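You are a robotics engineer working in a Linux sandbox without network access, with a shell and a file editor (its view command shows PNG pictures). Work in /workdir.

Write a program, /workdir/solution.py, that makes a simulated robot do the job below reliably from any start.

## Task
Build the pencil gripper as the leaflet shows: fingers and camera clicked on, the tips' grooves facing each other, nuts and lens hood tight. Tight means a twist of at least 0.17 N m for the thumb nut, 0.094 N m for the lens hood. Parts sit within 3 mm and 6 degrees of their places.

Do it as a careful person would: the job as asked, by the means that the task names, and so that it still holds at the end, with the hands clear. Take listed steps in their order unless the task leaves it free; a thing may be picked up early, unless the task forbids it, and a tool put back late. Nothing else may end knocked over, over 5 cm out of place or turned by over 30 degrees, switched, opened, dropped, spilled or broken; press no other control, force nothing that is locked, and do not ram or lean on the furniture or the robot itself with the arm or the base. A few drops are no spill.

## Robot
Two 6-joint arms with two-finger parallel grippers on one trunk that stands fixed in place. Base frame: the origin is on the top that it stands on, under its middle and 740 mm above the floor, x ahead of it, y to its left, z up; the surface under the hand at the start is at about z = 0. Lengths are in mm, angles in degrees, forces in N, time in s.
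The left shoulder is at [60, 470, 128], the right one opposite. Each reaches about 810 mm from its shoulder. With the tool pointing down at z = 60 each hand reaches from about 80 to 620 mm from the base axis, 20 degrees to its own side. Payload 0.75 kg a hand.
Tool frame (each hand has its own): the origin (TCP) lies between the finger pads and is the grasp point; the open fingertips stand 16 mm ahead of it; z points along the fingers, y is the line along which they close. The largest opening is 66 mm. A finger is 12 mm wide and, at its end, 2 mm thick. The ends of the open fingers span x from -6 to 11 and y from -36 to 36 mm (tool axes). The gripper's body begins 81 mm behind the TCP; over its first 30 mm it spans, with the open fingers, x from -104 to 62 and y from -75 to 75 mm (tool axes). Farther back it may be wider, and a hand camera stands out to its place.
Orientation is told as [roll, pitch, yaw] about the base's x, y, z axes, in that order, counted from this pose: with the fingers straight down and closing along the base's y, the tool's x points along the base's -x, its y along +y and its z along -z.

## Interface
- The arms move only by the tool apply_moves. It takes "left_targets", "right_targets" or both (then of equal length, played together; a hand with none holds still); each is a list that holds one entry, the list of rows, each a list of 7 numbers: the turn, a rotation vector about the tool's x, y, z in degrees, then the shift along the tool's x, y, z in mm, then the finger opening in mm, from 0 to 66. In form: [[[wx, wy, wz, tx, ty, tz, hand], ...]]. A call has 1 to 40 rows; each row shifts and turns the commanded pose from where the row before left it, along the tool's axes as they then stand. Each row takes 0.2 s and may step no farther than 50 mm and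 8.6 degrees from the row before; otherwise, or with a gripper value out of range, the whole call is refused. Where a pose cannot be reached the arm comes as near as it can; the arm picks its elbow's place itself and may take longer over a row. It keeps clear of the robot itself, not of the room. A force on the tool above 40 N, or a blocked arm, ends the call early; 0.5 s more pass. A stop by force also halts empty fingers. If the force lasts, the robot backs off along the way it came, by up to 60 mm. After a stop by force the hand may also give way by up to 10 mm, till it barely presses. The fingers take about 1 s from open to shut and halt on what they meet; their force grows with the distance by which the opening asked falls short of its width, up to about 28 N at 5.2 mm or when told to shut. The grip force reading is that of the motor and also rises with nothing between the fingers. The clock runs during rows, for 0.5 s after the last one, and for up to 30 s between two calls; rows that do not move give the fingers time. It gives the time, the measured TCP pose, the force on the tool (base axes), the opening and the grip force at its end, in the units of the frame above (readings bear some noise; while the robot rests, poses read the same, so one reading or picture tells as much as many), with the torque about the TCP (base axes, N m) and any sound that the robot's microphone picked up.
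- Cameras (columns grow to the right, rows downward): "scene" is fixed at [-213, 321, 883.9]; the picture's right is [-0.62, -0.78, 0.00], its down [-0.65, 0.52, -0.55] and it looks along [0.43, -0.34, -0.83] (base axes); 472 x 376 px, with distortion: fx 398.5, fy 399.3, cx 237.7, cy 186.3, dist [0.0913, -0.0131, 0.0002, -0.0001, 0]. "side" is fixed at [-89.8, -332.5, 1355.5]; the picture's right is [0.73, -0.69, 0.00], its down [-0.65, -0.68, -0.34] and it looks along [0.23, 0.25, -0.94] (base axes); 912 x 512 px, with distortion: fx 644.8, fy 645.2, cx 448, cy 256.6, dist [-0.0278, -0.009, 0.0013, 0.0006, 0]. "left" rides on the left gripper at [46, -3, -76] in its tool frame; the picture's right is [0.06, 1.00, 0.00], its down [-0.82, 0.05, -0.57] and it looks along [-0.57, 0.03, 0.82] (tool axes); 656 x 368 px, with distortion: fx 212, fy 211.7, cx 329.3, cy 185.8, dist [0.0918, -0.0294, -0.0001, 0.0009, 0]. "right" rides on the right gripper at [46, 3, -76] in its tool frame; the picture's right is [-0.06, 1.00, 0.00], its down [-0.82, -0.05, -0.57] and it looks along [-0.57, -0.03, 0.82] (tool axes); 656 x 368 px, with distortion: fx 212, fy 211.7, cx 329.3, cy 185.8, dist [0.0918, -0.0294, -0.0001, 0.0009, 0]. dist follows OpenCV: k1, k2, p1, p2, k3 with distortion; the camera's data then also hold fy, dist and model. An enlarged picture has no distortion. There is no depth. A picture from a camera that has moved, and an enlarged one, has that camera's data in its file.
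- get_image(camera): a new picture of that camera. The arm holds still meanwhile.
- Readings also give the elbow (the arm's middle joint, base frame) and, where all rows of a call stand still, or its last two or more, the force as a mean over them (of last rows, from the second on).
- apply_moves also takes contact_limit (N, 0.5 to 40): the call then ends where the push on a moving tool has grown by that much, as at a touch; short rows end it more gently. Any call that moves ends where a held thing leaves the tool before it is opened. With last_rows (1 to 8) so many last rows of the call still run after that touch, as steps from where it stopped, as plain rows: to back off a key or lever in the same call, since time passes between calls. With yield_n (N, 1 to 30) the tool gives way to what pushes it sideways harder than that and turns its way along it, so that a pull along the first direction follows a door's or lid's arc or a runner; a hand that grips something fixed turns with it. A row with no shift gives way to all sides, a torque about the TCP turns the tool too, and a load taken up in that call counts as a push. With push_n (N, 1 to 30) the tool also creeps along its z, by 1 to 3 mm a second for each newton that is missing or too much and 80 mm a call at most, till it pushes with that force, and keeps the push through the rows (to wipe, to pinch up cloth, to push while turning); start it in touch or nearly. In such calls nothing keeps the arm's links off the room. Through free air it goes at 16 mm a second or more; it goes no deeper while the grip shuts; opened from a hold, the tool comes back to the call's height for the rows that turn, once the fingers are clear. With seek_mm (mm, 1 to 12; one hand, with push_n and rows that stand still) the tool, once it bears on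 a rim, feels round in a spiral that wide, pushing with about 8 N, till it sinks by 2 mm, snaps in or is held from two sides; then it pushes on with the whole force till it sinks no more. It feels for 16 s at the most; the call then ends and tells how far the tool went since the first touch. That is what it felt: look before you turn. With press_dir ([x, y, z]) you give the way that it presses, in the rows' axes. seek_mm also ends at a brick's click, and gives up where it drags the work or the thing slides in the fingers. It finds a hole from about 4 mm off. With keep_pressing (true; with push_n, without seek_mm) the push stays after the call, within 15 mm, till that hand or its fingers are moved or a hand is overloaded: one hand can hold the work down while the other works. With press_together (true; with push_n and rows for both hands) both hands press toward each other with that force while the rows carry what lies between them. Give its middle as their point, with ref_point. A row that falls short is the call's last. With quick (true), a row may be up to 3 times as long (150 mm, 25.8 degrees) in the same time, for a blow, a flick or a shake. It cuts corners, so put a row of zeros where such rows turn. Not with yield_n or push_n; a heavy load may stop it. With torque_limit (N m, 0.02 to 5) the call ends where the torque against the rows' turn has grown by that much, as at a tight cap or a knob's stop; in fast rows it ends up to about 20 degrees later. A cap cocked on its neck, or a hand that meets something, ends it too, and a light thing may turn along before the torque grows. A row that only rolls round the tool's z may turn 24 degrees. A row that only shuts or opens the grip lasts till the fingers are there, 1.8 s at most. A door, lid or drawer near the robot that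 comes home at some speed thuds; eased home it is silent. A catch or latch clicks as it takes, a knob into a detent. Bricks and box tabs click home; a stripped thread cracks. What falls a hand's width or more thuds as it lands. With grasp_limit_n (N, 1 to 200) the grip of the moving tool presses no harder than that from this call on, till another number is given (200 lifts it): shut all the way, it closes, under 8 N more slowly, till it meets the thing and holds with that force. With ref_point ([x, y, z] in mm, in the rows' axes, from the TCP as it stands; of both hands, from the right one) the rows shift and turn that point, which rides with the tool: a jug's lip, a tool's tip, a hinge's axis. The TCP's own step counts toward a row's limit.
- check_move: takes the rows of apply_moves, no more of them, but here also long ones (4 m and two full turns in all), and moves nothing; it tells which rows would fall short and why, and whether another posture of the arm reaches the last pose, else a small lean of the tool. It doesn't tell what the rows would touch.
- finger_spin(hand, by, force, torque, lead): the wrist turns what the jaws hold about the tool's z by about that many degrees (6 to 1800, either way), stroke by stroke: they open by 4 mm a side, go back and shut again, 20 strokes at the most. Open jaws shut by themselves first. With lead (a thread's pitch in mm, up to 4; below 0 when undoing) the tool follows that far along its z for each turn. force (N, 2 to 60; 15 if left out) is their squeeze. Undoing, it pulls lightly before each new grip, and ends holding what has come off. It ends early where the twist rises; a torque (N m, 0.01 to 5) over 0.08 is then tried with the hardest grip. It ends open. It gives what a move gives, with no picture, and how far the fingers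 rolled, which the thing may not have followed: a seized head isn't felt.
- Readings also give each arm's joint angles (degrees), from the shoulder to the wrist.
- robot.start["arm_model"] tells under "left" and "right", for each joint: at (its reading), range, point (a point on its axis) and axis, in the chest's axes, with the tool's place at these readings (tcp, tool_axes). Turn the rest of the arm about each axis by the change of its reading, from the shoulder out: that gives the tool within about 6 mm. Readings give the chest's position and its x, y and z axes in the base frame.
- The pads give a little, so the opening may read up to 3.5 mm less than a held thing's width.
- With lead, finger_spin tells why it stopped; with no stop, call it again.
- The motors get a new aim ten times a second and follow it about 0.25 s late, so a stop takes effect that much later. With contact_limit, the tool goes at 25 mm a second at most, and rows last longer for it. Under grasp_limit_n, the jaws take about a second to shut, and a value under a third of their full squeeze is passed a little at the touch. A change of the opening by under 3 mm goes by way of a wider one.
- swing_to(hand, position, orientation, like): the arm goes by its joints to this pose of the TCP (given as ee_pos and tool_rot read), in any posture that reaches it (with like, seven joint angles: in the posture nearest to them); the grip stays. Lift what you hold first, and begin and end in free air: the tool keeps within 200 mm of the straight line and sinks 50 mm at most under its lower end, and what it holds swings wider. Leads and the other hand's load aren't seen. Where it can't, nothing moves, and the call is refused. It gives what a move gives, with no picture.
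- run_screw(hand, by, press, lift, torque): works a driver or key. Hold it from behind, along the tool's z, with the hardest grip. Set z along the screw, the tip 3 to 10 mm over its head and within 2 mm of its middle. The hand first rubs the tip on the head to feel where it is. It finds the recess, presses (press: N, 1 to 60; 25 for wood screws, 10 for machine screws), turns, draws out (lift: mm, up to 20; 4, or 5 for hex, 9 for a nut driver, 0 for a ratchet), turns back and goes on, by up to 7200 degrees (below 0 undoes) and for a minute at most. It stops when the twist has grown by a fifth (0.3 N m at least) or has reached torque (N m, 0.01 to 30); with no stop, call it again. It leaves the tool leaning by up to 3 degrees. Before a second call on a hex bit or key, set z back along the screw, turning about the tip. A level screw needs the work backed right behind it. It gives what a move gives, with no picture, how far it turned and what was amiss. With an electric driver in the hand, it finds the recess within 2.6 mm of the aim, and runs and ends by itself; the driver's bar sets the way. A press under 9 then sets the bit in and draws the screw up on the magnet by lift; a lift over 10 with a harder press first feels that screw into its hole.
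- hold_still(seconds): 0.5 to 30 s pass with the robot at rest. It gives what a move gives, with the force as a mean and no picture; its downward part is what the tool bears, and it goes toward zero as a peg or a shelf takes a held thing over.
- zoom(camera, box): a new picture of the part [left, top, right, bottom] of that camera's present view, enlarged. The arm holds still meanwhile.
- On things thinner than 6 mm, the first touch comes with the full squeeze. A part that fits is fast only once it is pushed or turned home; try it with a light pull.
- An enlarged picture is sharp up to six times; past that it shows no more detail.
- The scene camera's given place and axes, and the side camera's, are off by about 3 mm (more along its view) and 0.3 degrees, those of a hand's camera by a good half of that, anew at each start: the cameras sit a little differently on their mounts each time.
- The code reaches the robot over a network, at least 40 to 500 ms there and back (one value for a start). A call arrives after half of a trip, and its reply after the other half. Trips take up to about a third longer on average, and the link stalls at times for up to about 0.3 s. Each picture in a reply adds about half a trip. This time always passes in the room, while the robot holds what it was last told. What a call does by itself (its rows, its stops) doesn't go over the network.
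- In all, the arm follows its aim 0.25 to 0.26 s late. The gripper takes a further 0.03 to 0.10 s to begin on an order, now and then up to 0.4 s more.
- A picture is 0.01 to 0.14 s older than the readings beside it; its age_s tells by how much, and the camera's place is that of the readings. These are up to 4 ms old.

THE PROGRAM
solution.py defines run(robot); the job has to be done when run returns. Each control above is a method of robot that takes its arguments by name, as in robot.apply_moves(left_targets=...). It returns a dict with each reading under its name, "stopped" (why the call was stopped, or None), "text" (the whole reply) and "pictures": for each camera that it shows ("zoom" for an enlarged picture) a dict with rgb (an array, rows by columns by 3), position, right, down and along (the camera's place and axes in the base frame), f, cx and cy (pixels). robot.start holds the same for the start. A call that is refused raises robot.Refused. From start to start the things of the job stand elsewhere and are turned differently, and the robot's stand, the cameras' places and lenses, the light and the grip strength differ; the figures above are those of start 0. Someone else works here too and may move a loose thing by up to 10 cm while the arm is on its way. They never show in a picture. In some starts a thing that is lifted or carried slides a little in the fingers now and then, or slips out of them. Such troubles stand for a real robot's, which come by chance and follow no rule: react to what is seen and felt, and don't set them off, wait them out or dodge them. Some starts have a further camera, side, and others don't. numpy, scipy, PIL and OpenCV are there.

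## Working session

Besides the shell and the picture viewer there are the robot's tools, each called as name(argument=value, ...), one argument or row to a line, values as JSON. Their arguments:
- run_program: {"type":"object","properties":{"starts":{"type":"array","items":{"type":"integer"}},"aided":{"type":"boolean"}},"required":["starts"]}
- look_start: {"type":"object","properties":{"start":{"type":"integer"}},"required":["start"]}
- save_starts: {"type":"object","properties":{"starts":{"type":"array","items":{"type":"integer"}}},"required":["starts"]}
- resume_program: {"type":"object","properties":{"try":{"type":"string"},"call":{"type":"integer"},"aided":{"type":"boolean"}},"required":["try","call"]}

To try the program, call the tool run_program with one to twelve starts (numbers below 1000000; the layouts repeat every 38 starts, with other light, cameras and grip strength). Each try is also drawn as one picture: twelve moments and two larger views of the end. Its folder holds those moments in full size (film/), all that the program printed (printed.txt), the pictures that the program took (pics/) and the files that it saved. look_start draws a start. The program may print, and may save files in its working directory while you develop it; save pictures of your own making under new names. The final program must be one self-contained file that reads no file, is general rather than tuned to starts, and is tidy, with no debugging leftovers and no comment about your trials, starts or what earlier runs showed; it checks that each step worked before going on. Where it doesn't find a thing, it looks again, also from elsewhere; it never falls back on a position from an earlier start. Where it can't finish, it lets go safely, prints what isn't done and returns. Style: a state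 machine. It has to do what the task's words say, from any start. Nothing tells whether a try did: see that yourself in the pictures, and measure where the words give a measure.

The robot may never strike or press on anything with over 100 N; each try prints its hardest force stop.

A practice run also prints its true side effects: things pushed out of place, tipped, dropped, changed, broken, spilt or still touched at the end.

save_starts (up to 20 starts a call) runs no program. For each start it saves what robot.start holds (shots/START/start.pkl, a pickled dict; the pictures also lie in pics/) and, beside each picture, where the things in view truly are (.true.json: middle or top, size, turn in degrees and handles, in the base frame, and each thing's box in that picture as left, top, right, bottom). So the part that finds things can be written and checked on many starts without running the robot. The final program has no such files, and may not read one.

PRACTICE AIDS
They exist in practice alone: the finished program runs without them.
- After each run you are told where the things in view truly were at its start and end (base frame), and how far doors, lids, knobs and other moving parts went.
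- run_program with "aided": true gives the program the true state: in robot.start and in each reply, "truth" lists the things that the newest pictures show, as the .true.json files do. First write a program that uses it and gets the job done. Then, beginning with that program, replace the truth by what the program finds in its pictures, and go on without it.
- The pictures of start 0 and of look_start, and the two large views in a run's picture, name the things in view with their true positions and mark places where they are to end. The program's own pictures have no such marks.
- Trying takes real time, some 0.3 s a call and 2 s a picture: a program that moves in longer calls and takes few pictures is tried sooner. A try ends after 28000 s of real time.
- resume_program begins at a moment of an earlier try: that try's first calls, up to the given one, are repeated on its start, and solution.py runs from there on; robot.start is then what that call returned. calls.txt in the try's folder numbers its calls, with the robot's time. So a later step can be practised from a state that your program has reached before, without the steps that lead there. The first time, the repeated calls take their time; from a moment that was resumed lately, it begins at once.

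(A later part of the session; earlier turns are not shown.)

run_program(
  starts=[13,14,15,16],
)

```text
start 13: the program ran to its end; ended at 881 s after 368 calls; force stops 0; side effects: none; picture: runs/024_start13/film.png
truly, at the start (base frame, mm): gripper motor middle [357.0, -173.0, 28.0], turned -41.0 degrees; driver board middle [462.0, 221.0, 18.0], turned -90.0 degrees; light ring middle [333.0, 335.0, 4.0], turned 114.0 degrees; motor shell middle [292.0, 163.0, 12.0], turned -99.0 degrees; jaw guide middle [220.0, 408.0, 8.0], turned -92.0 degrees; pinion middle [141.0, -329.0, 5.0], turned 179.0 degrees; slotted cover middle [186.0, 247.0, 15.0], turned -73.0 degrees; ball bearing middle [135.0, -234.0, 5.0], turned -165.0 degrees; toothed jaw middle [125.0, 39.0, 17.0], turned 22.0 degrees; grooved tip middle [287.0, -89.0, 15.0], turned -152.0 degrees; toothed jaw middle [414.0, 109.0, 17.0], turned 158.0 degrees; grooved tip middle [434.0, -189.0, 15.0], turned -145.0 degrees; camera post middle [89.0, -264.0, 25.0], turned 119.0 degrees; thumb nut middle [213.0, -64.0, 12.0], turned 121.0 degrees; gripper finger middle [244.0, -218.0, 26.0], turned -9.0 degrees; thumb nut middle [317.0, -366.0, 12.0], turned -64.0 degrees
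truly, at the end (base frame, mm): gripper motor middle [270.0, 0.0, 56.0], turned 0.0 degrees; driver board middle [270.0, -27.0, 41.0], turned 90.0 degrees; light ring middle [343.0, 56.0, 19.0], turned 125.0 degrees; motor shell middle [292.0, 165.0, 12.0], turned -99.0 degrees; jaw guide middle [220.0, 408.0, 8.0], turned -92.0 degrees; pinion middle [141.0, -329.0, 5.0], turned 179.0 degrees; slotted cover middle [186.0, 247.0, 15.0], turned -73.0 degrees; ball bearing middle [135.0, -234.0, 5.0], turned -165.0 degrees; toothed jaw middle [125.0, 39.0, 17.0], turned 22.0 degrees; grooved tip middle [287.0, -89.0, 15.0], turned -152.0 degrees; toothed jaw middle [414.0, 109.0, 17.0], turned 158.0 degrees; grooved tip middle [434.0, -189.0, 15.0], turned -145.0 degrees; camera post middle [89.0, -264.0, 25.0], turned 119.0 degrees; thumb nut middle [213.0, -64.0, 12.0], turned 121.0 degrees; gripper finger middle [244.0, -218.0, 26.0], turned -9.0 degrees; thumb nut middle [317.0, -366.0, 12.0], turned -64.0 degrees
a move was stopped
the light ring is not fast in its seat
no way was found to take the light ring to its seat
the light ring was not found
not mounted: light ring, motor shell, jaw guide, pinion, toothed jaw, toothed jaw, slotted cover, ball bearing, thumb nut, thumb nut, gripper finger, gripper finger, grooved tip, grooved tip, camera post, camera, lens hood

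start 14: the program ran to its end; ended at 350 s after 151 calls; force stops 0; side effects: none; picture: runs/024_start14/film.png
truly, at the start (base frame, mm): gripper motor middle [301.0, -113.0, 28.0], turned -82.0 degrees; driver board middle [448.0, 197.0, 18.0], turned -53.0 degrees; light ring middle [157.0, 307.0, 4.0], turned -7.0 degrees; motor shell middle [300.0, 183.0, 12.0], turned 83.0 degrees; jaw guide middle [67.0, 151.0, 8.0], turned 108.0 degrees; pinion middle [189.0, 210.0, 5.0], turned 36.0 degrees; slotted cover middle [304.0, 389.0, 15.0], turned -113.0 degrees; ball bearing middle [327.0, -58.0, 5.0], turned -23.0 degrees; toothed jaw middle [311.0, -317.0, 17.0], turned 135.0 degrees; grooved tip middle [54.0, -229.0, 15.0], turned -170.0 degrees; toothed jaw middle [450.0, -200.0, 17.0], turned 120.0 degrees; grooved tip middle [384.0, -87.0, 15.0], turned -135.0 degrees; camera post middle [178.0, 125.0, 25.0], turned 15.0 degrees; thumb nut middle [255.0, -139.0, 12.0], turned 2.0 degrees; gripper finger middle [288.0, -242.0, 26.0], turned -151.0 degrees; thumb nut middle [214.0, -288.0, 12.0], turned 112.0 degrees
truly, at the end (base frame, mm): gripper motor middle [301.0, -113.0, 28.0], turned -82.0 degrees; driver board middle [410.0, 58.0, 3.0], turned -168.0 degrees; light ring middle [157.0, 307.0, 4.0], turned -7.0 degrees; motor shell middle [300.0, 183.0, 12.0], turned 83.0 degrees; jaw guide middle [67.0, 151.0, 8.0], turned 108.0 degrees; pinion middle [189.0, 210.0, 5.0], turned 36.0 degrees; slotted cover middle [304.0, 389.0, 15.0], turned -113.0 degrees; ball bearing middle [327.0, -58.0, 5.0], turned -23.0 degrees; toothed jaw middle [311.0, -317.0, 17.0], turned 135.0 degrees; grooved tip middle [54.0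, -229.0, 15.0], turned -170.0 degrees; toothed jaw middle [450.0, -200.0, 17.0], turned 120.0 degrees; grooved tip middle [384.0, -87.0, 15.0], turned -135.0 degrees; camera post middle [178.0, 125.0, 25.0], turned 15.0 degrees; thumb nut middle [255.0, -139.0, 12.0], turned 2.0 degrees; gripper finger middle [288.0, -242.0, 26.0], turned -151.0 degrees; thumb nut middle [214.0, -288.0, 12.0], turned 112.0 degrees
a move was stopped
the driver board is not fast in its seat
no way was found to take the driver board to its seat
no way was found to take the driver board to its seat
no way was found to take the driver board to its seat
no way was found to take the driver board to its seat
not mounted: driver board, motor, light ring, motor shell, jaw guide, pinion, toothed jaw, toothed jaw, slotted cover, ball bearing, thumb nut, thumb nut, gripper finger, gripper finger, grooved tip, grooved tip, camera post, camera, lens hood

start 15: the program ran to its end; ended at 415 s after 205 calls; force stops 0; side effects: none; picture: runs/024_start15/film.png
truly, at the start (base frame, mm): gripper motor middle [341.0, 314.0, 28.0], turned 35.0 degrees; driver board middle [355.0, 236.0, 18.0], turned -113.0 degrees; light ring middle [148.0, 78.0, 4.0], turned 67.0 degrees; motor shell middle [61.0, 229.0, 12.0], turned 44.0 degrees; jaw guide middle [234.0, 460.0, 8.0], turned 52.0 degrees; pinion middle [166.0, 193.0, 5.0], turned 44.0 degrees; slotted cover middle [344.0, 424.0, 15.0], turned -94.0 degrees; ball bearing middle [401.0, -228.0, 5.0], turned 179.0 degrees; toothed jaw middle [319.0, -25.0, 17.0], turned 173.0 degrees; grooved tip middle [403.0, -174.0, 15.0], turned -163.0 degrees; toothed jaw middle [439.0, -62.0, 17.0], turned 169.0 degrees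; grooved tip middle [170.0, -311.0, 15.0], turned -149.0 degrees; camera post middle [336.0, -75.0, 25.0], turned 59.0 degrees; thumb nut middle [325.0, -144.0, 12.0], turned -166.0 degrees; gripper finger middle [208.0, -38.0, 26.0], turned -96.0 degrees; thumb nut middle [534.0, -291.0, 12.0], turned 145.0 degrees
truly, at the end (base frame, mm): gripper motor middle [163.0, 80.0, 15.0], turned 50.0 degrees; driver board middle [320.0, 71.0, 41.0], turned -90.0 degrees; light ring middle [320.0, 100.0, 32.0], turned 90.0 degrees; motor shell middle [67.0, 231.0, 12.0], turned 57.0 degrees; jaw guide middle [234.0, 460.0, 8.0], turned 52.0 degrees; pinion middle [166.0, 193.0, 5.0], turned 44.0 degrees; slotted cover middle [344.0, 424.0, 15.0], turned -94.0 degrees; ball bearing middle [401.0, -228.0, 5.0], turned 179.0 degrees; toothed jaw middle [319.0, -25.0, 17.0], turned 173.0 degrees; grooved tip middle [403.0, -174.0, 15.0], turned -163.0 degrees; toothed jaw middle [439.0, -62.0, 17.0], turned 169.0 degrees; grooved tip middle [170.0, -311.0, 15.0], turned -149.0 degrees; camera post middle [336.0, -75.0, 25.0], turned 59.0 degrees; thumb nut middle [325.0, -144.0, 12.0], turned -166.0 degrees; gripper finger middle [208.0, -38.0, 26.0], turned -96.0 degrees; thumb nut middle [534.0, -291.0, 12.0], turned 145.0 degrees
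a move was stopped
the light ring is not where it was
a move was stopped
no way was found to take the motor shell to its seat
no way was found to take the motor shell to its seat
no way was found to take the motor shell to its seat
no way was found to take the motor shell to its seat
not mounted: motor shell, jaw guide, pinion, toothed jaw, toothed jaw, slotted cover, ball bearing, thumb nut, thumb nut, gripper finger, gripper finger, grooved tip, grooved tip, camera post, camera, lens hood

start 16: the program ran to its end; ended at 820 s after 340 calls; force stops 0; side effects: none; picture: runs/024_start16/film.png
truly, at the start (base frame, mm): gripper motor middle [101.0, -20.0, 28.0], turned 119.0 degrees; driver board middle [368.0, 108.0, 18.0], turned -84.0 degrees; light ring middle [101.0, 159.0, 4.0], turned 15.0 degrees; motor shell middle [288.0, 140.0, 12.0], turned -93.0 degrees; jaw guide middle [114.0, 285.0, 8.0], turned -54.0 degrees; pinion middle [198.0, 35.0, 5.0], turned -127.0 degrees; slotted cover middle [315.0, 302.0, 15.0], turned -114.0 degrees; ball bearing middle [343.0, -438.0, 5.0], turned -1.0 degrees; toothed jaw middle [243.0, -212.0, 17.0], turned 96.0 degrees; grooved tip middle [322.0, -326.0, 15.0], turned 5.0 degrees; toothed jaw middle [126.0, -87.0, 17.0], turned -174.0 degrees; grooved tip middle [410.0, -439.0, 15.0], turned 137.0 degrees; camera post middle [6.0, -159.0, 25.0], turned 39.0 degrees; thumb nut middle [356.0, -157.0, 12.0], turned 78.0 degrees; gripper finger middle [358.0, -238.0, 26.0], turned 8.0 degrees; thumb nut middle [147.0, -278.0, 12.0], turned -127.0 degrees
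truly, at the end (base frame, mm): gripper motor middle [270.0, -49.0, 58.0], turned -179.0 degrees; driver board middle [270.0, -79.0, 41.0], turned -90.0 degrees; light ring middle [270.0, -50.0, 32.0], turned -90.0 degrees; motor shell middle [270.0, -50.0, 48.0], turned 90.0 degrees; jaw guide middle [184.0, -49.0, 8.0], turned 99.0 degrees; pinion middle [198.0, 35.0, 5.0], turned -127.0 degrees; slotted cover middle [315.0, 302.0, 15.0], turned -114.0 degrees; ball bearing middle [343.0, -438.0, 5.0], turned -1.0 degrees; toothed jaw middle [243.0, -212.0, 17.0], turned 96.0 degrees; grooved tip middle [322.0, -326.0, 15.0], turned 5.0 degrees; toothed jaw middle [119.0, -87.0, 17.0], turned -176.0 degrees; grooved tip middle [410.0, -439.0, 15.0], turned 137.0 degrees; camera post middle [6.0, -159.0, 25.0], turned 39.0 degrees; thumb nut middle [356.0, -157.0, 12.0], turned 78.0 degrees; gripper finger middle [358.0, -238.0, 26.0], turned 8.0 degrees; thumb nut middle [147.0, -278.0, 12.0], turned -127.0 degrees
a move was stopped
the motor shell is not fast in its seat
the motor shell is not where it was
the motor shell is not where it was
the motor shell is not where it was
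no way was found to take the motor shell to its seat
the grip on the motor shell is not as wide as it should be
the grip on the motor shell is not as wide as it should be
solution.py:1137: RuntimeWarning: invalid value encountered in scalar divide
  return fit.quality * min(1, 1.3 * tints / (visible + 1)) * min(1, 0.3 + bare) * min(1, visible / body.sum() / needed) ** 2
the grip on the motor shell is not as wide as it should be
a move was stopped
the jaw guide is not fast in its seat
no way was found to take the jaw guide to its seat
no way was found to take the jaw guide to its seat
no way was found to take the jaw guide to its seat
no way was found to take the jaw guide to its seat
not mounted: jaw guide, pinion, toothed jaw, toothed jaw, slotted cover, ball bearing, thumb nut, thumb nut, gripper finger, gripper finger, grooved tip, grooved tip, camera post, camera, lens hood
```

```bash
cd /workdir; ls; ls dev; wc -l dev/p_*.py
```

```text
dev
dev_023
pics
runs
shots
solution.py
start0
anf.py
anf2.py
anlag.py
anq.py
anst.py
armfit.py
armfit2.py
ba.py
build.py
cstat.py
ed.py
fake.py
fing.py
fixp.py
gba.pkl
gba.py
gba2.pkl
gba_old.pkl
init_fit.py
layouts
ld.py
leaf_00.png
leaf_01.png
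leaf_10.png
leaf_11.png
leaf_20.png
leaf_21.png
leaflet.png
lib0.py
m.py
mdl.py
mkviews.py
mont.py
mont2.py
old_job.txt
ortho.py
ov.py
p_arm.py
p_find.py
p_frames.py
p_geom.py
p_job.py
p_parts.py
p_plan.py
p_sight.py
par_base.pkl
par_bearing.pkl
par_board.pkl
par_camera.pkl
par_cover.pkl
par_finger.pkl
par_guide.pkl
par_hood.pkl
par_jaw.pkl
par_motor.pkl
par_nut.pkl
par_pinion.pkl
par_post.pkl
par_ring.pkl
par_shell.pkl
par_tip.pkl
pixo.py
reinit.py
rel.pkl
replay.py
show.py
st.py
stitch.py
tfind.py
tjob.py
tmiss.py
top.py
tplan.py
tr.py
u.py
views.pkl
vis.py
x_debug.py
x_drop.py
x_e1.py
x_e2.py
x_grip.py
x_grip2.py
x_plan.py
x_rec.py
x_steps.py
x_t1.py
x_t2.py
   270 dev/p_arm.py
   247 dev/p_find.py
    66 dev/p_frames.py
   386 dev/p_geom.py
   614 dev/p_job.py
   182 dev/p_parts.py
   276 dev/p_plan.py
   274 dev/p_sight.py
  2315 total
```

```bash
cd /workdir/dev; cat p_job.py
```

```text
from p_plan import *

# ---------------------------------------------------------------- the job

PATIENCE = 12
ROWS, COLUMNS = (300, 420, 180, 540, 60), (-400, -230, -60, 60, 230, 400)
PITCH_RADIUS = 12.0
SEATED = spread([0.7, 0.7, 1.5], [1.0, 1.0, 1.5])
ASTRAY = [(SAME, spread([3, 3, 6], [5, 5, 10])), (SAME, spread([5, 5, 15], [12, 12, 10]))]


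class Job:
    """The state machine. Each state is a method that returns the next one."""

    def __init__(self, robot):
        self.cell = Cell(robot)
        self.base, self.mounted, self.errand = None, {}, None
        self.begin_step()

    def run(self):
        state = self.survey
        while state is not None:
            try:
                state = state()
            except (Trouble, self.cell.link.robot.Refused) as trouble:
                state = self.recover(trouble)

    # ---- what is known

    def begin_step(self):
        self.troubles, self.failures, self.shunned, self.refuted = 0, 0, [], []
        self.last_seen, self.clicks = np.array([ROWS[0], 0.0]), self.cell.link.clicks
        self.fastened = self.on_thread = self.suspect = False

    def remaining(self):
        return [step for step in STEPS if step not in self.mounted]

    @property
    def step(self):
        return self.remaining()[0]

    def needed(self, kind):
        return 1 if kind is BASE else sum(step.kind is kind for step in self.remaining())

    def loose(self, kind):
        return [thing for thing in self.cell.lying() if thing.kind is kind]

    def lacking(self, kind):
        return len(self.loose(kind)) < self.needed(kind)

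    def unsure(self):
        return [kind for kind in KINDS if sum(thing.score > SURE for thing in self.loose(kind)) < self.needed(kind)]

    def forget(self, part):
        self.last_seen = part.middle()[:2]
        self.refuted.append((part.kind, self.last_seen))
        self.cell.things.remove(part)
        part.held = False

    def was_refuted(self, kind, place):
        return any(other is kind and norm(old - place[:2]) < 15 for other, old in self.refuted)

    def prune(self):
        """Keeps the best sightings of each kind, but no poor one that was refuted or lies on the leaflet.
        What lies far from the base is likely to belong to other work."""
        def credit(thing):
            distance = min((norm(thing.middle() - base.middle()) for base in self.loose(BASE)), default=0)
            return thing.score - max(0, distance - 460) / 300

        for kind in KINDS:
            things = sorted(self.loose(kind), key=credit, reverse=True)
            kept = [thing for thing in things if credit(thing) > SURE or credit(thing) > FOUND and (thing.propped or not (
                self.cell.ground.walled(thing.middle()) or self.was_refuted(kind, thing.middle())))]
            self.cell.things = [thing for thing in self.cell.things if thing not in things or thing in kept[:self.needed(kind)]]

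    def seat(self):
        """Where the part of this step belongs, going by how the parts that take it have come to sit."""
        step = self.step
        seat = step.seat
        if step.on is not None:
            mouth = at(*step.lead[:2], step.entry)
            found = self.mounted[STEPS[step.on]].local @ inv(STEPS[step.on].seat) @ seat @ mouth
            seat = at(*found[:2, 3], seat[2, 3] + step.entry, yaw_of(seat if step.kind is PINION else found)) @ inv(mouth)
        if step.kind is JAW:
            pinion = next(part for part in self.mounted.values() if part.kind is PINION).local
            seat = seat @ at(x=(inv(seat) @ pinion)[0, 3] - PITCH_RADIUS * wrap(yaw_of(pinion), 30) * DEG)
        return self.base.pose() @ seat

    def place(self):
        """Where the errand's part is to end."""
        return (self.seat() if self.errand.spot is None else self.errand.spot) @ self.errand.put.turn

    def target(self, height):
        """The tool's pose that has the held part this high over its place."""
        return raised(self.place(), height) @ inv(self.errand.part.local)

    def height(self):
        lead = self.step.lead
        return carry(self.errand.part.pose(), lead)[2] - carry(self.place(), lead)[2]

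    def plan(self, parts, hold=None):
        errands = [Planner(self.cell, self.step, self.seat(), self.shunned, part, hold).errand(10 * self.suspect) for part in parts]
        errands = sorted(filter(None, errands), key=lambda errand: errand.cost - 20 * errand.part.propped)
        if errands:
            self.errand = errands[0]
        return bool(errands)

    # ---- getting about

    def travel(self, arm, T, opening=None, room=0.0):
        """Takes the hand through free air to the pose, or as near as the arm's length allows. What it holds is carried low."""
        if arm.unsure:
            arm.resync()
        goal = joints_near(arm, T)
        if goal is None:
            raise Trouble('a pose is out of reach')
        points, gap, slope = [hand_points(arm.width), hand_points(arm.width if opening is None else opening)], 18, 0.2
        for load in (thing for thing in self.cell.things if thing.held and thing.parent is arm.tool):
            points.append(carry(load.local, lattice(load.kind.low, load.kind.high, 8)))
            gap, slope = 14 + 0.12 * load.kind.radius, 0.8
        legs = route(arm, goal, terrain_of(self.cell), np.concatenate(points), gap + room, slope)
        if not (arm.glide(legs, 28, opening=opening, rest=2) if legs else arm.play([], opening, rest=3)):
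            raise Trouble('a move was stopped')

    def rise(self, arm, height):
        if not arm.glide([[arm.joints] + upright_leg(arm, arm.pose(), height)], 8):
            raise Trouble('the way up was stopped')

    def park(self, *arms):
        for arm in arms:
            home = at(380, -440 * arm.sign, 285) @ DOWN
            if norm(arm.pose()[:3, 3] - home[:3, 3]) > 30:
                self.travel(arm, home)

    def clear_for(self, arm):
        self.park(*(other for other in self.cell.arms if other is not arm))

    def watch(self, arm, spot, distance, **how):
        """Brings the arm's camera over the spot, if it can."""
        T = viewpoint(arm, np.array(spot), distance, terrain_of(self.cell), **how)
        if T is not None:
            self.clear_for(arm)
            self.travel(arm, T, WIDEST)
        return T is not None

    def nearest_arm(self, spot):
        return self.cell.arms[int(spot[1] < 0)]

    # ---- finding the parts

    def survey(self):
        """Both hands pass over their sides of the table."""
        cell, views = self.cell, []
        for arm in cell.arms:
            arm.eye.see_fingers()
            self.travel(arm, raised(arm.pose(), max(0, 285 - arm.pose()[2, 3])))
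        for arm in cell.arms:
            for x in ROWS:
                if self.watch(arm, (x, -230 * arm.sign, 0), 380, lowest=275):
                    views.append((arm, arm.joints, arm.eye.panorama()))
                    scan(arm.eye, views[-1][2], self.unsure())
        self.prune()
        for arm, joints, picture in views:
            cell.ground.mark(arm.eye, picture, arm.pose_at(joints) @ arm.camera.local @ picture.turn)
        self.prune()
        return self.choose

    def search(self):
        """Looks for what is needed next, however it lies: where it was last seen, on the base, and then all over the table."""
        kind, (x, y) = self.step.kind if self.base else BASE, self.last_seen
        spots = [(x, y), *(base.middle()[:2] for base in self.loose(BASE)), (x - 110, y), (x + 110, y)]
        spots += sorted(itertools.product((0, *ROWS, 620), COLUMNS), key=lambda spot: norm((spot - self.last_seen) * (1, 0.4)))
        for x, y in spots:
            arm = self.nearest_arm((x, y))
            if self.watch(arm, (x, -arm.sign * np.clip(abs(y), 60, 400), 0), 380, lowest=275):
                picture = arm.eye.panorama()
                scan(arm.eye, picture, [each for each in self.unsure() if each is kind or self.lacking(each)], [kind])
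                self.prune()
                self.cell.ground.mark(arm.eye, picture, arm.eye.place(picture))
                if self.base and self.lacking(kind):
                    self.find_propped(arm, picture)
                if not self.lacking(kind):
                    return self.choose
        self.troubles = PATIENCE
        raise Trouble(f'the {kind.name} was not found')

    def find_propped(self, arm, picture):
        """Tries what the picture shows besides the known things as the part, lying any way on them. The best is looked at closely."""
        eye, kind, terrain = arm.eye, self.step.kind, terrain_of(self.cell, known_only=True)
        for guess in propped_guesses(eye, picture, kind, terrain):
            middle = carry(guess.T, kind.centre)
            if norm(middle - self.base.middle()) < 500 and not self.was_refuted(kind, middle) and self.watch(arm, middle, 210):
                close = eye.aim(carry(guess.T, kind.shape.corners()), 20 + 0.3 * kind.radius)
                known = eye.screen(close)
                for each in ranked(propped_sightings(eye, unexplained(close, known), known, kind, middle)):
                    if terrain.bears(kind, each.T, 8):
                        each.enter(eye, close)
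                        return
                self.refuted.append((kind, middle[:2]))

    def calibrate(self):
        """Each hand looks at the base from two sides, which shows how its arm's readings err."""
        base = self.loose(BASE)[0]
        guesses = [(at(yaw=180), on_table(base.pose(), 5, 3))]
        for arm in self.cell.arms[::-1]:
            for yaw, distance in ((0, 240), (90 * arm.sign, 200)):
                if self.watch(arm, carry(base.pose(), (0, 0, 40)), distance, yaw=yaw):
                    picture = arm.eye.aim(base.corners(), 20)
                    if not arm.eye.see(picture, base, fit=arm.eye.refit(picture, base, guesses)):
                        self.forget(base)
                        raise Trouble('the base is not where it seemed to be')
        self.base = base
        return self.choose

    # ---- taking a part

    def choose(self):
        self.errand = None
        if not self.remaining() or self.troubles > PATIENCE:
            return self.finish
        if self.base is None:
            return self.search if self.lacking(BASE) else self.calibrate
        if self.lacking(self.step.kind):
            return self.search
        if self.suspect:
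            return self.inspect
        if self.plan(self.loose(self.step.kind)):
            return self.approach
        for part in self.loose(self.step.kind):
            self.forget(part)
        self.troubles += 2
        raise Trouble(f'no way was found to take the {self.step.kind.name} to its seat')

    def approach(self):
        """Looks at the part from close by, till the hand is over the place where it is best taken."""
        for _ in range(4):
            arm, part, aim = self.errand.arm, self.errand.part, self.errand.grasp_pose()
            self.clear_for(arm)
            self.travel(arm, raised(aim, 45), WIDEST)
            if not confirm(arm.eye, part):
                self.forget(part)
                raise Trouble(f'the {part.kind.name} is not where it was')
            if not self.plan([part]):
                break
            if self.errand.arm is arm and nearness(aim, self.errand.grasp_pose()) > 0.4:
                if arm.reaches(self.errand.grasp_pose()):
                    return self.grasp
                break
        self.shunned.append((arm, aim))
        raise Trouble(f'the hand does not get to the {part.kind.name}')

    def grasp(self):
        errand = self.errand
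        arm, part, tool = errand.arm, errand.part, errand.grasp_pose()
        down = upright_leg(arm, raised(tool, -5), 45)[::-1]
        if not (arm.glide([[arm.joints, down[0]]], 8, opening=errand.take.opening, rest=3) and arm.glide([down], 8)):
            raise Trouble(f'the way down to the {part.kind.name} was stopped')
        arm.settle(tool, carry(tool, (0, 0, 16)), (1.0, 1.0, 1.2, 2, 2, 2), tries=6)
        arm.grip(0)
        if not -4.5 < arm.width - errand.hold.width < 1.5:
            self.shunned.append((arm, tool))
            raise Trouble(f'the grip on the {part.kind.name} is not as wide as it should be')
        self.cell.take_up(part, arm, errand.take.turn, errand.hold.tool)
        if part.propped and self.has_entered():
            return self.insert
        self.rise(arm, 22)
        return self.review

    def has_entered(self):
        """Whether the held part is already on its way into its seat, and at the first try; if so the errand ends there."""
        step, errand = self.step, self.errand
        turn = min(step.kind.turns, key=lambda turn: norm(twist_between(self.seat() @ turn, errand.part.pose())[3:]))
        off = twist_between(self.seat() @ turn, errand.part.pose())
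        if step.kind.threaded or self.failures or norm(off[:2]) > 4 or off[2] > step.entry - 3 or norm(off[3:]) > 15 * DEG:
            return False
        errand.spot, errand.put = None, Stance(0, turn, errand.take.opening)
        return True

    def holding(self):
        self.errand.arm.grip(0)
        return self.errand.arm.width > 1.5

    def sight(self, margin):
        """Looks at the held part, which may have slid or swung between the pads."""
        eye, part = self.errand.arm.eye, self.errand.part
        picture = eye.aim(part.corners(), margin)
        part.loosen(in_hand(part, 0.15, 0.4))
        swings = [(about(inv(part.local) @ PADS, pitched(angle)), in_hand(part, 8, 25)) for angle in (0, 60, -60, 120, -120, 180)]
        if not eye.see(picture, part, fit=eye.refit(picture, part, [(SAME, in_hand(part, 4, 10))], swings)):
            raise Trouble(f'the {part.kind.name} is not seen in the hand')
        return picture

    def sight_seat(self, margin):
        """Looks at the held part and at what takes it, which may be free to slide or turn."""
        eye, picture = self.errand.arm.eye, self.sight(margin)
        steps = [step for step in STEPS if step in self.mounted and step.kind in PLATES][-1:]
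        steps += [step for index, step in enumerate(STEPS) if index == self.step.on or self.step.kind is JAW and step.kind is PINION]
        eye.see(picture, self.base, 0.5)
        for step in dict.fromkeys(steps):
            part = self.mounted[step]
            part.loosen(0.1 * step.free)
            eye.see(picture, part, 0.5, eye.refit(picture, part, [], [(SAME, 3 * step.free + SEATED)]))

    def has_slid(self):
        slid = twist_between(self.errand.hold.tool, inv(self.errand.part.local))
        return norm(slid[:3]) > 3 or norm(slid[3:]) > 4 * DEG

    def review(self):
        self.sight(15)
        return self.rethink if self.has_slid() else self.carry

    def rethink(self):
        """Plans anew with the part as it now sits in the hand."""
        part = self.errand.part
        return self.carry if self.plan([part], Hold(inv(part.local), self.errand.hold.width, 0)) else self.lay_aside

    def carry(self):
        if self.errand.spot is None:
            self.travel(self.errand.arm, self.target(self.step.hover))
            self.sight_seat(45)
        else:
            self.travel(self.errand.arm, self.target(20))
            self.sight(15)
        return self.rethink if self.has_slid() else self.align if self.errand.spot is None else self.set_down

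    def set_down(self):
        errand = self.errand
        arm, part = errand.arm, errand.part
        if not (arm.move(self.target(3), 6) and arm.move(self.target(-2), 3, rest=3, free=False)):
            raise Trouble('the way down to the table was stopped')
        shift = part.middle() - carry(self.place(), part.kind.centre)
        arm.grip(errand.put.opening)
        part.put_down(None, at(*shift[:2]) @ self.place(), on_table(self.place(), 1.5, 3))
        self.rise(arm, 45)
        return self.choose

    def lay_aside(self):
        """Lowers a part whose pose in the hand is unknown or of no use onto a free place, and lets it lie as it will."""
        arm, part, terrain = self.errand.arm, self.errand.part, terrain_of(self.cell)
        for place in free_places(terrain, part.kind.radius + 25):
            low = at(*place, 19) @ DOWN
            if strain(arm, low) < 1 and terrain.clearance(carry(low, hand_points(WIDEST)), 12) > 0:
                self.travel(arm, raised(low, 2 * part.kind.radius + 10), room=part.kind.radius)
                arm.move(low, 4, free=False, contact_limit=9)
                break
        arm.grip(arm.width + 16)
        self.forget(part)
        self.refuted = []
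        self.rise(arm, 45)
        return self.choose

    # ---- mounting it

    def align(self):
        arm, step = self.errand.arm, self.step
        tolerance = (step.play, step.play, 2.5, 1.0, 1.0, 0.45 if step.kind.radius > 30 else 1.0)
        if not arm.move(self.target(step.entry + 6), 5):
            raise Trouble('a move was stopped')
        for attempt in range(4):
            goal = self.target(step.entry - 0.5)
            if not arm.settle(goal, carry(goal @ self.errand.part.local, step.lead), tolerance, 5.5) and attempt:
                break
            self.sight_seat(12)
        arm.dip(self.height() - step.entry + 3)
        if self.height() > step.entry - 1:
            arm.dip(3)
        return self.insert

    def lower(self, height):
        if not self.errand.arm.move(self.target(height), 4, rest=3, free=False) and not self.holding():
            raise Trouble(f'the {self.step.kind.name} has left the hand')

    def insert(self):
        """Lowers the part till it bears; where it catches on the way, it is wiggled."""
        step, stalls = self.step, 0
        while self.height() > step.bears + (2.5 if stalls else 1.2):
            before = self.height()
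            self.lower(max(before - 8, step.bears - 4 - 2 * stalls))
            if before - self.height() < 0.4:
                stalls += 1
                if stalls > 3:
                    raise Trouble(f'the {step.kind.name} does not go in')
                self.wiggle(1.0 + stalls)
        return self.press

    def wiggle(self, radius):
        """Circles the command while the part bears lightly on what stops it."""
        arm, centre = self.errand.arm, self.target(self.height() - 3)
        angles = np.linspace(0, 4 * np.pi, 17)
        path = [arm.joints_for(pose(radius * np.sin(t / 4) * np.array([np.cos(t), np.sin(t), 0])) @ centre) for t in angles]
        arm.follow([q for q in path if q is not None] or [arm.joints], rest=3, free=False)

    def press(self):
        """Presses the part home, and one that clicks harder and harder till it does."""
        step = self.step
        for depth in (5, 8, 11, 14, 17):
            self.lower(self.height() - depth)
            self.fastened = step.clicks and self.cell.link.clicks > self.clicks
            if self.fastened or not step.clicks:
                return self.start_thread if step.kind.threaded else self.centre if step.kind in SLIDING else self.release
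        raise Trouble(f'the {step.kind.name} does not click')

    def centre(self):
        """Pressing may have moved the jaws along their guide; the held part leads them back to the middle."""
        arm, part = self.errand.arm, self.errand.part
        start = (inv(self.base.pose()) @ part.pose())[0, 3]
        goal = about(self.base.pose(), at(x=self.step.seat[0, 3] - start)) @ arm.pose()
        arm.settle(goal, part.middle(), (0.9, 0.9, 2, 2, 2, 2), tries=5, free=False)
        moved = ((inv(self.base.pose()) @ part.pose())[0, 3] - start) * self.step.seat[0, 0]
        for step, other in self.mounted.items():
            other.local = other.local @ (at(x=moved) if step.kind in SLIDING else at(yaw=-moved / PITCH_RADIUS / DEG * (step.kind is PINION)))
        return self.release

    def screwing_pose(self):
        """The tool on the thread's axis, turned as it is now."""
        arm = self.errand.arm
        return at(*self.seat()[:3, 3], yaw_of(arm.pose() @ DOWN)) @ at(z=self.step.kind.grips[0][0][2] + 17) @ DOWN

    def roll_range(self):
        """From where to where the last joint may turn with the open fingers clear, in the sense that tightens."""
        arm, terrain, tool = self.errand.arm, terrain_of(self.cell), self.screwing_pose()
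        here, points = arm.joints[5], hand_points(self.errand.hold.width + 8)
        for margin in (4, 1):
            ends = []
            for way in (-arm.sign, arm.sign):
                angle = here
                while abs(angle + 5 * way) < 160 and terrain.clearance(carry(tool @ at(yaw=arm.sign * (angle + 5 * way - here)), points), margin) > -1:
                    angle += 5 * way
                ends.append(angle)
            if abs(ends[1] - ends[0]) >= 45:
                break
        return ends

    def regrip(self, angle):
        """Opens, turns back to this angle, makes up for any drift of the hand, and shuts again."""
        arm, width = self.errand.arm, self.errand.hold.width
        arm.play([], width + 8, rest=3)
        arm.roll(angle, 22)
        goal = self.screwing_pose()
        if arm.settle(goal, carry(goal, (0, 0, 12)), (1.1, 1.1, 2.0, 2, 2, 10), tries=5):
            arm.grip(width + 8)
        arm.play([], 0, rest=3)
        if arm.width < width - 4.5:
            raise Trouble(f'the fingers missed the {self.step.kind.name}')

    def start_thread(self):
        arm = self.errand.arm
        self.strokes, self.idle_twists, self.turned = self.roll_range(), [], 0.0
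        arm.grip(0)
        arm.roll(self.strokes[1], 10, torque_limit=0.08)
        if not self.holding():
            raise Trouble(f'the {self.step.kind.name} has left the hand')
        arm.grip(self.errand.hold.width + 8)
        self.leave_in_seat()
        self.on_thread = True
        return self.run_down

    def run_down(self):
        """Turns the part stroke by stroke till the twist rises."""
        arm, (first, last) = self.errand.arm, self.strokes
        while self.turned < 12 * 360:
            self.regrip(first)
            self.turned += max(abs(last - first), 20)
            if not arm.roll(last, 10, torque_limit=0.08):
                return self.tighten
            self.idle_twists.append(arm.twist)
        self.on_thread = False
        raise Trouble(f'the {self.step.kind.name} does not come tight')

    def tighten(self):
        """Turns on in small steps till the twist is well over what is asked, or as high as the fingers can give."""
        arm, (first, last), tight = self.errand.arm, self.strokes, self.step.kind.tight
        friction, stroke = np.clip(np.median(self.idle_twists or [0.05]), 0, 0.15), min(75, abs(last - first))
        for _ in range(4):
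            self.regrip(first)
            twists = [0.0, 0.0]
            for angle in np.linspace(first, first + arm.sign * stroke, int(stroke / 3) + 2)[1:]:
                arm.roll(angle, 4)
                twists.append(arm.twist - friction)
                self.fastened = np.mean(twists[-3:]) > 1.2 * tight + 0.035
                if self.fastened:
                    return self.release
            if np.mean(twists[-5:]) < 0.4 * tight:
                return self.run_down
        self.fastened = np.mean(twists[-5:]) > tight
        if not self.fastened:
            raise Trouble(f'the fingers slip on the {self.step.kind.name}')
        return self.release

    def leave_in_seat(self):
        self.errand.part.put_down(self.base, inv(self.base.pose()) @ self.seat(), SEATED + self.step.free)

    def release(self):
        self.errand.arm.grip(self.errand.put.opening)
        self.leave_in_seat()
        self.rise(self.errand.arm, 45)
        return self.verify

    # ---- checking it

    def examine(self, arm, step, part, yaws):
        """Looks at a part on the base, from here (None) or with the hand turned so, till it shows in its seat.
        Tells whether it does; None if it doesn't show at all."""
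        expected, astray = part.local, None
        for yaw in yaws:
            if yaw is None or self.watch(arm, part.middle(), 190, yaw=yaw):
                picture = arm.eye.aim(part.corners(), 20)
                arm.eye.see(picture, self.base, 0.5)
                fit = arm.eye.refit(picture, part, [], ASTRAY)
                if arm.eye.see(picture, part, CLEAR, fit) and part.local[2, 3] > step.seat[2, 3] - 4:
                    if (abs(twist_between(step.seat, part.local)) < step.slack * (1 + 0.05 * self.troubles)).all():
                        return True
                    astray = part.local
                part.put(self.base, expected, SEATED + step.free)
        if astray is not None:
            part.put(self.base, astray, spread(2, 3))
        return None if astray is None else False

    def unseat(self, part, shown):
        """Makes a loose part of one that is not fast in its seat."""
        if shown is None:
            self.forget(part)
        else:
            part.put_down(None, part.pose(), spread(2, 3), propped=True)
            part.score = SURE

    def verify(self):
        arm, part, step = self.errand.arm, self.errand.part, self.step
        self.travel(arm, arm.pose(), WIDEST)
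        seated = self.examine(arm, step, part, (None, 0, 70 * arm.sign))
        if self.fastened or seated and not step.fastens:
            self.mounted[step] = part
            self.begin_step()
            return self.choose
        if self.on_thread and seated is not None:
            return self.return_to_thread
        self.on_thread = False
        self.unseat(part, seated)
        self.errand = None
        raise Trouble(f'the {step.kind.name} is not fast in its seat')

    def inspect(self):
        """After a part would not go in, looks whether what lies open to view of the loosely mounted parts still sits right."""
        self.suspect, terrain = False, terrain_of(self.cell)
        for step, part in list(self.mounted.items())[::-1]:
            if not step.fastens and (terrain.gaps(part.corners(), 1) > -1.5).mean() > 0.25:
                arm = self.nearest_arm(part.middle())
                if self.examine(arm, step, part, (0, 70 * arm.sign)) is False:
                    del self.mounted[step]
                    self.unseat(part, False)
                    break
        return self.choose

    # ---- trouble and the end

    def recover(self, trouble):
        print(trouble)
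        self.troubles += 1
        if self.troubles > PATIENCE + 4:
            return self.let_go
        return self.choose if self.errand is None else self.back_off

    def back_off(self):
        """Lifts the hand clear. With the part still in it, it tries again, or by way of the table; else the part is looked for."""
        errand = self.errand
        arm, part = errand.arm, errand.part
        if part.held and not self.fastened and self.holding():
            self.failures += 1
            self.rise(arm, np.clip(self.step.hover - self.height(), 10, 90) if self.near_base(part) else 15)
            if self.troubles > PATIENCE or self.failures % 4 == 0:
                return self.lay_aside
            if self.failures % 4 == 3:
                self.suspect = True
                self.shunned.append((arm, self.target(0)))
                return self.rethink
            return self.review
        if part.held and self.near_base(part):
            self.leave_in_seat()
        elif part.held:
            self.forget(part)
        arm.grip(max(arm.opening or arm.width + 6, errand.hold.width + 5))
        self.rise(arm, 45)
        return self.verify if part.parent is self.base and part in self.cell.things and self.troubles <= PATIENCE else self.choose

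    def near_base(self, part):
        return norm((part.middle() - self.base.middle())[:2]) < 100

    def return_to_thread(self):
        """Brings the open hand down round the part on its thread again."""
        arm = self.errand.arm
        tool = self.seat() @ self.errand.put.turn @ self.errand.hold.tool
        self.travel(arm, raised(tool, 45), self.errand.hold.width + 8)
        arm.move(self.screwing_pose(), 5)
        return self.run_down

    def finish(self):
        self.park(*self.cell.arms)
        return self.report

    def let_go(self):
        """The last resort: opens the hands and draws them up, as far as the robot will."""
        for arm in self.cell.arms:
            with contextlib.suppress(Trouble, self.cell.link.robot.Refused):
                arm.grip(arm.width + 12)
                self.rise(arm, 60)
        return self.report

    def report(self):
        left = [step.kind.name for step in self.remaining()]
        print('not mounted: ' + ', '.join(left) if left else 'the gripper is built')


def run(robot):
    Job(robot).run()
```

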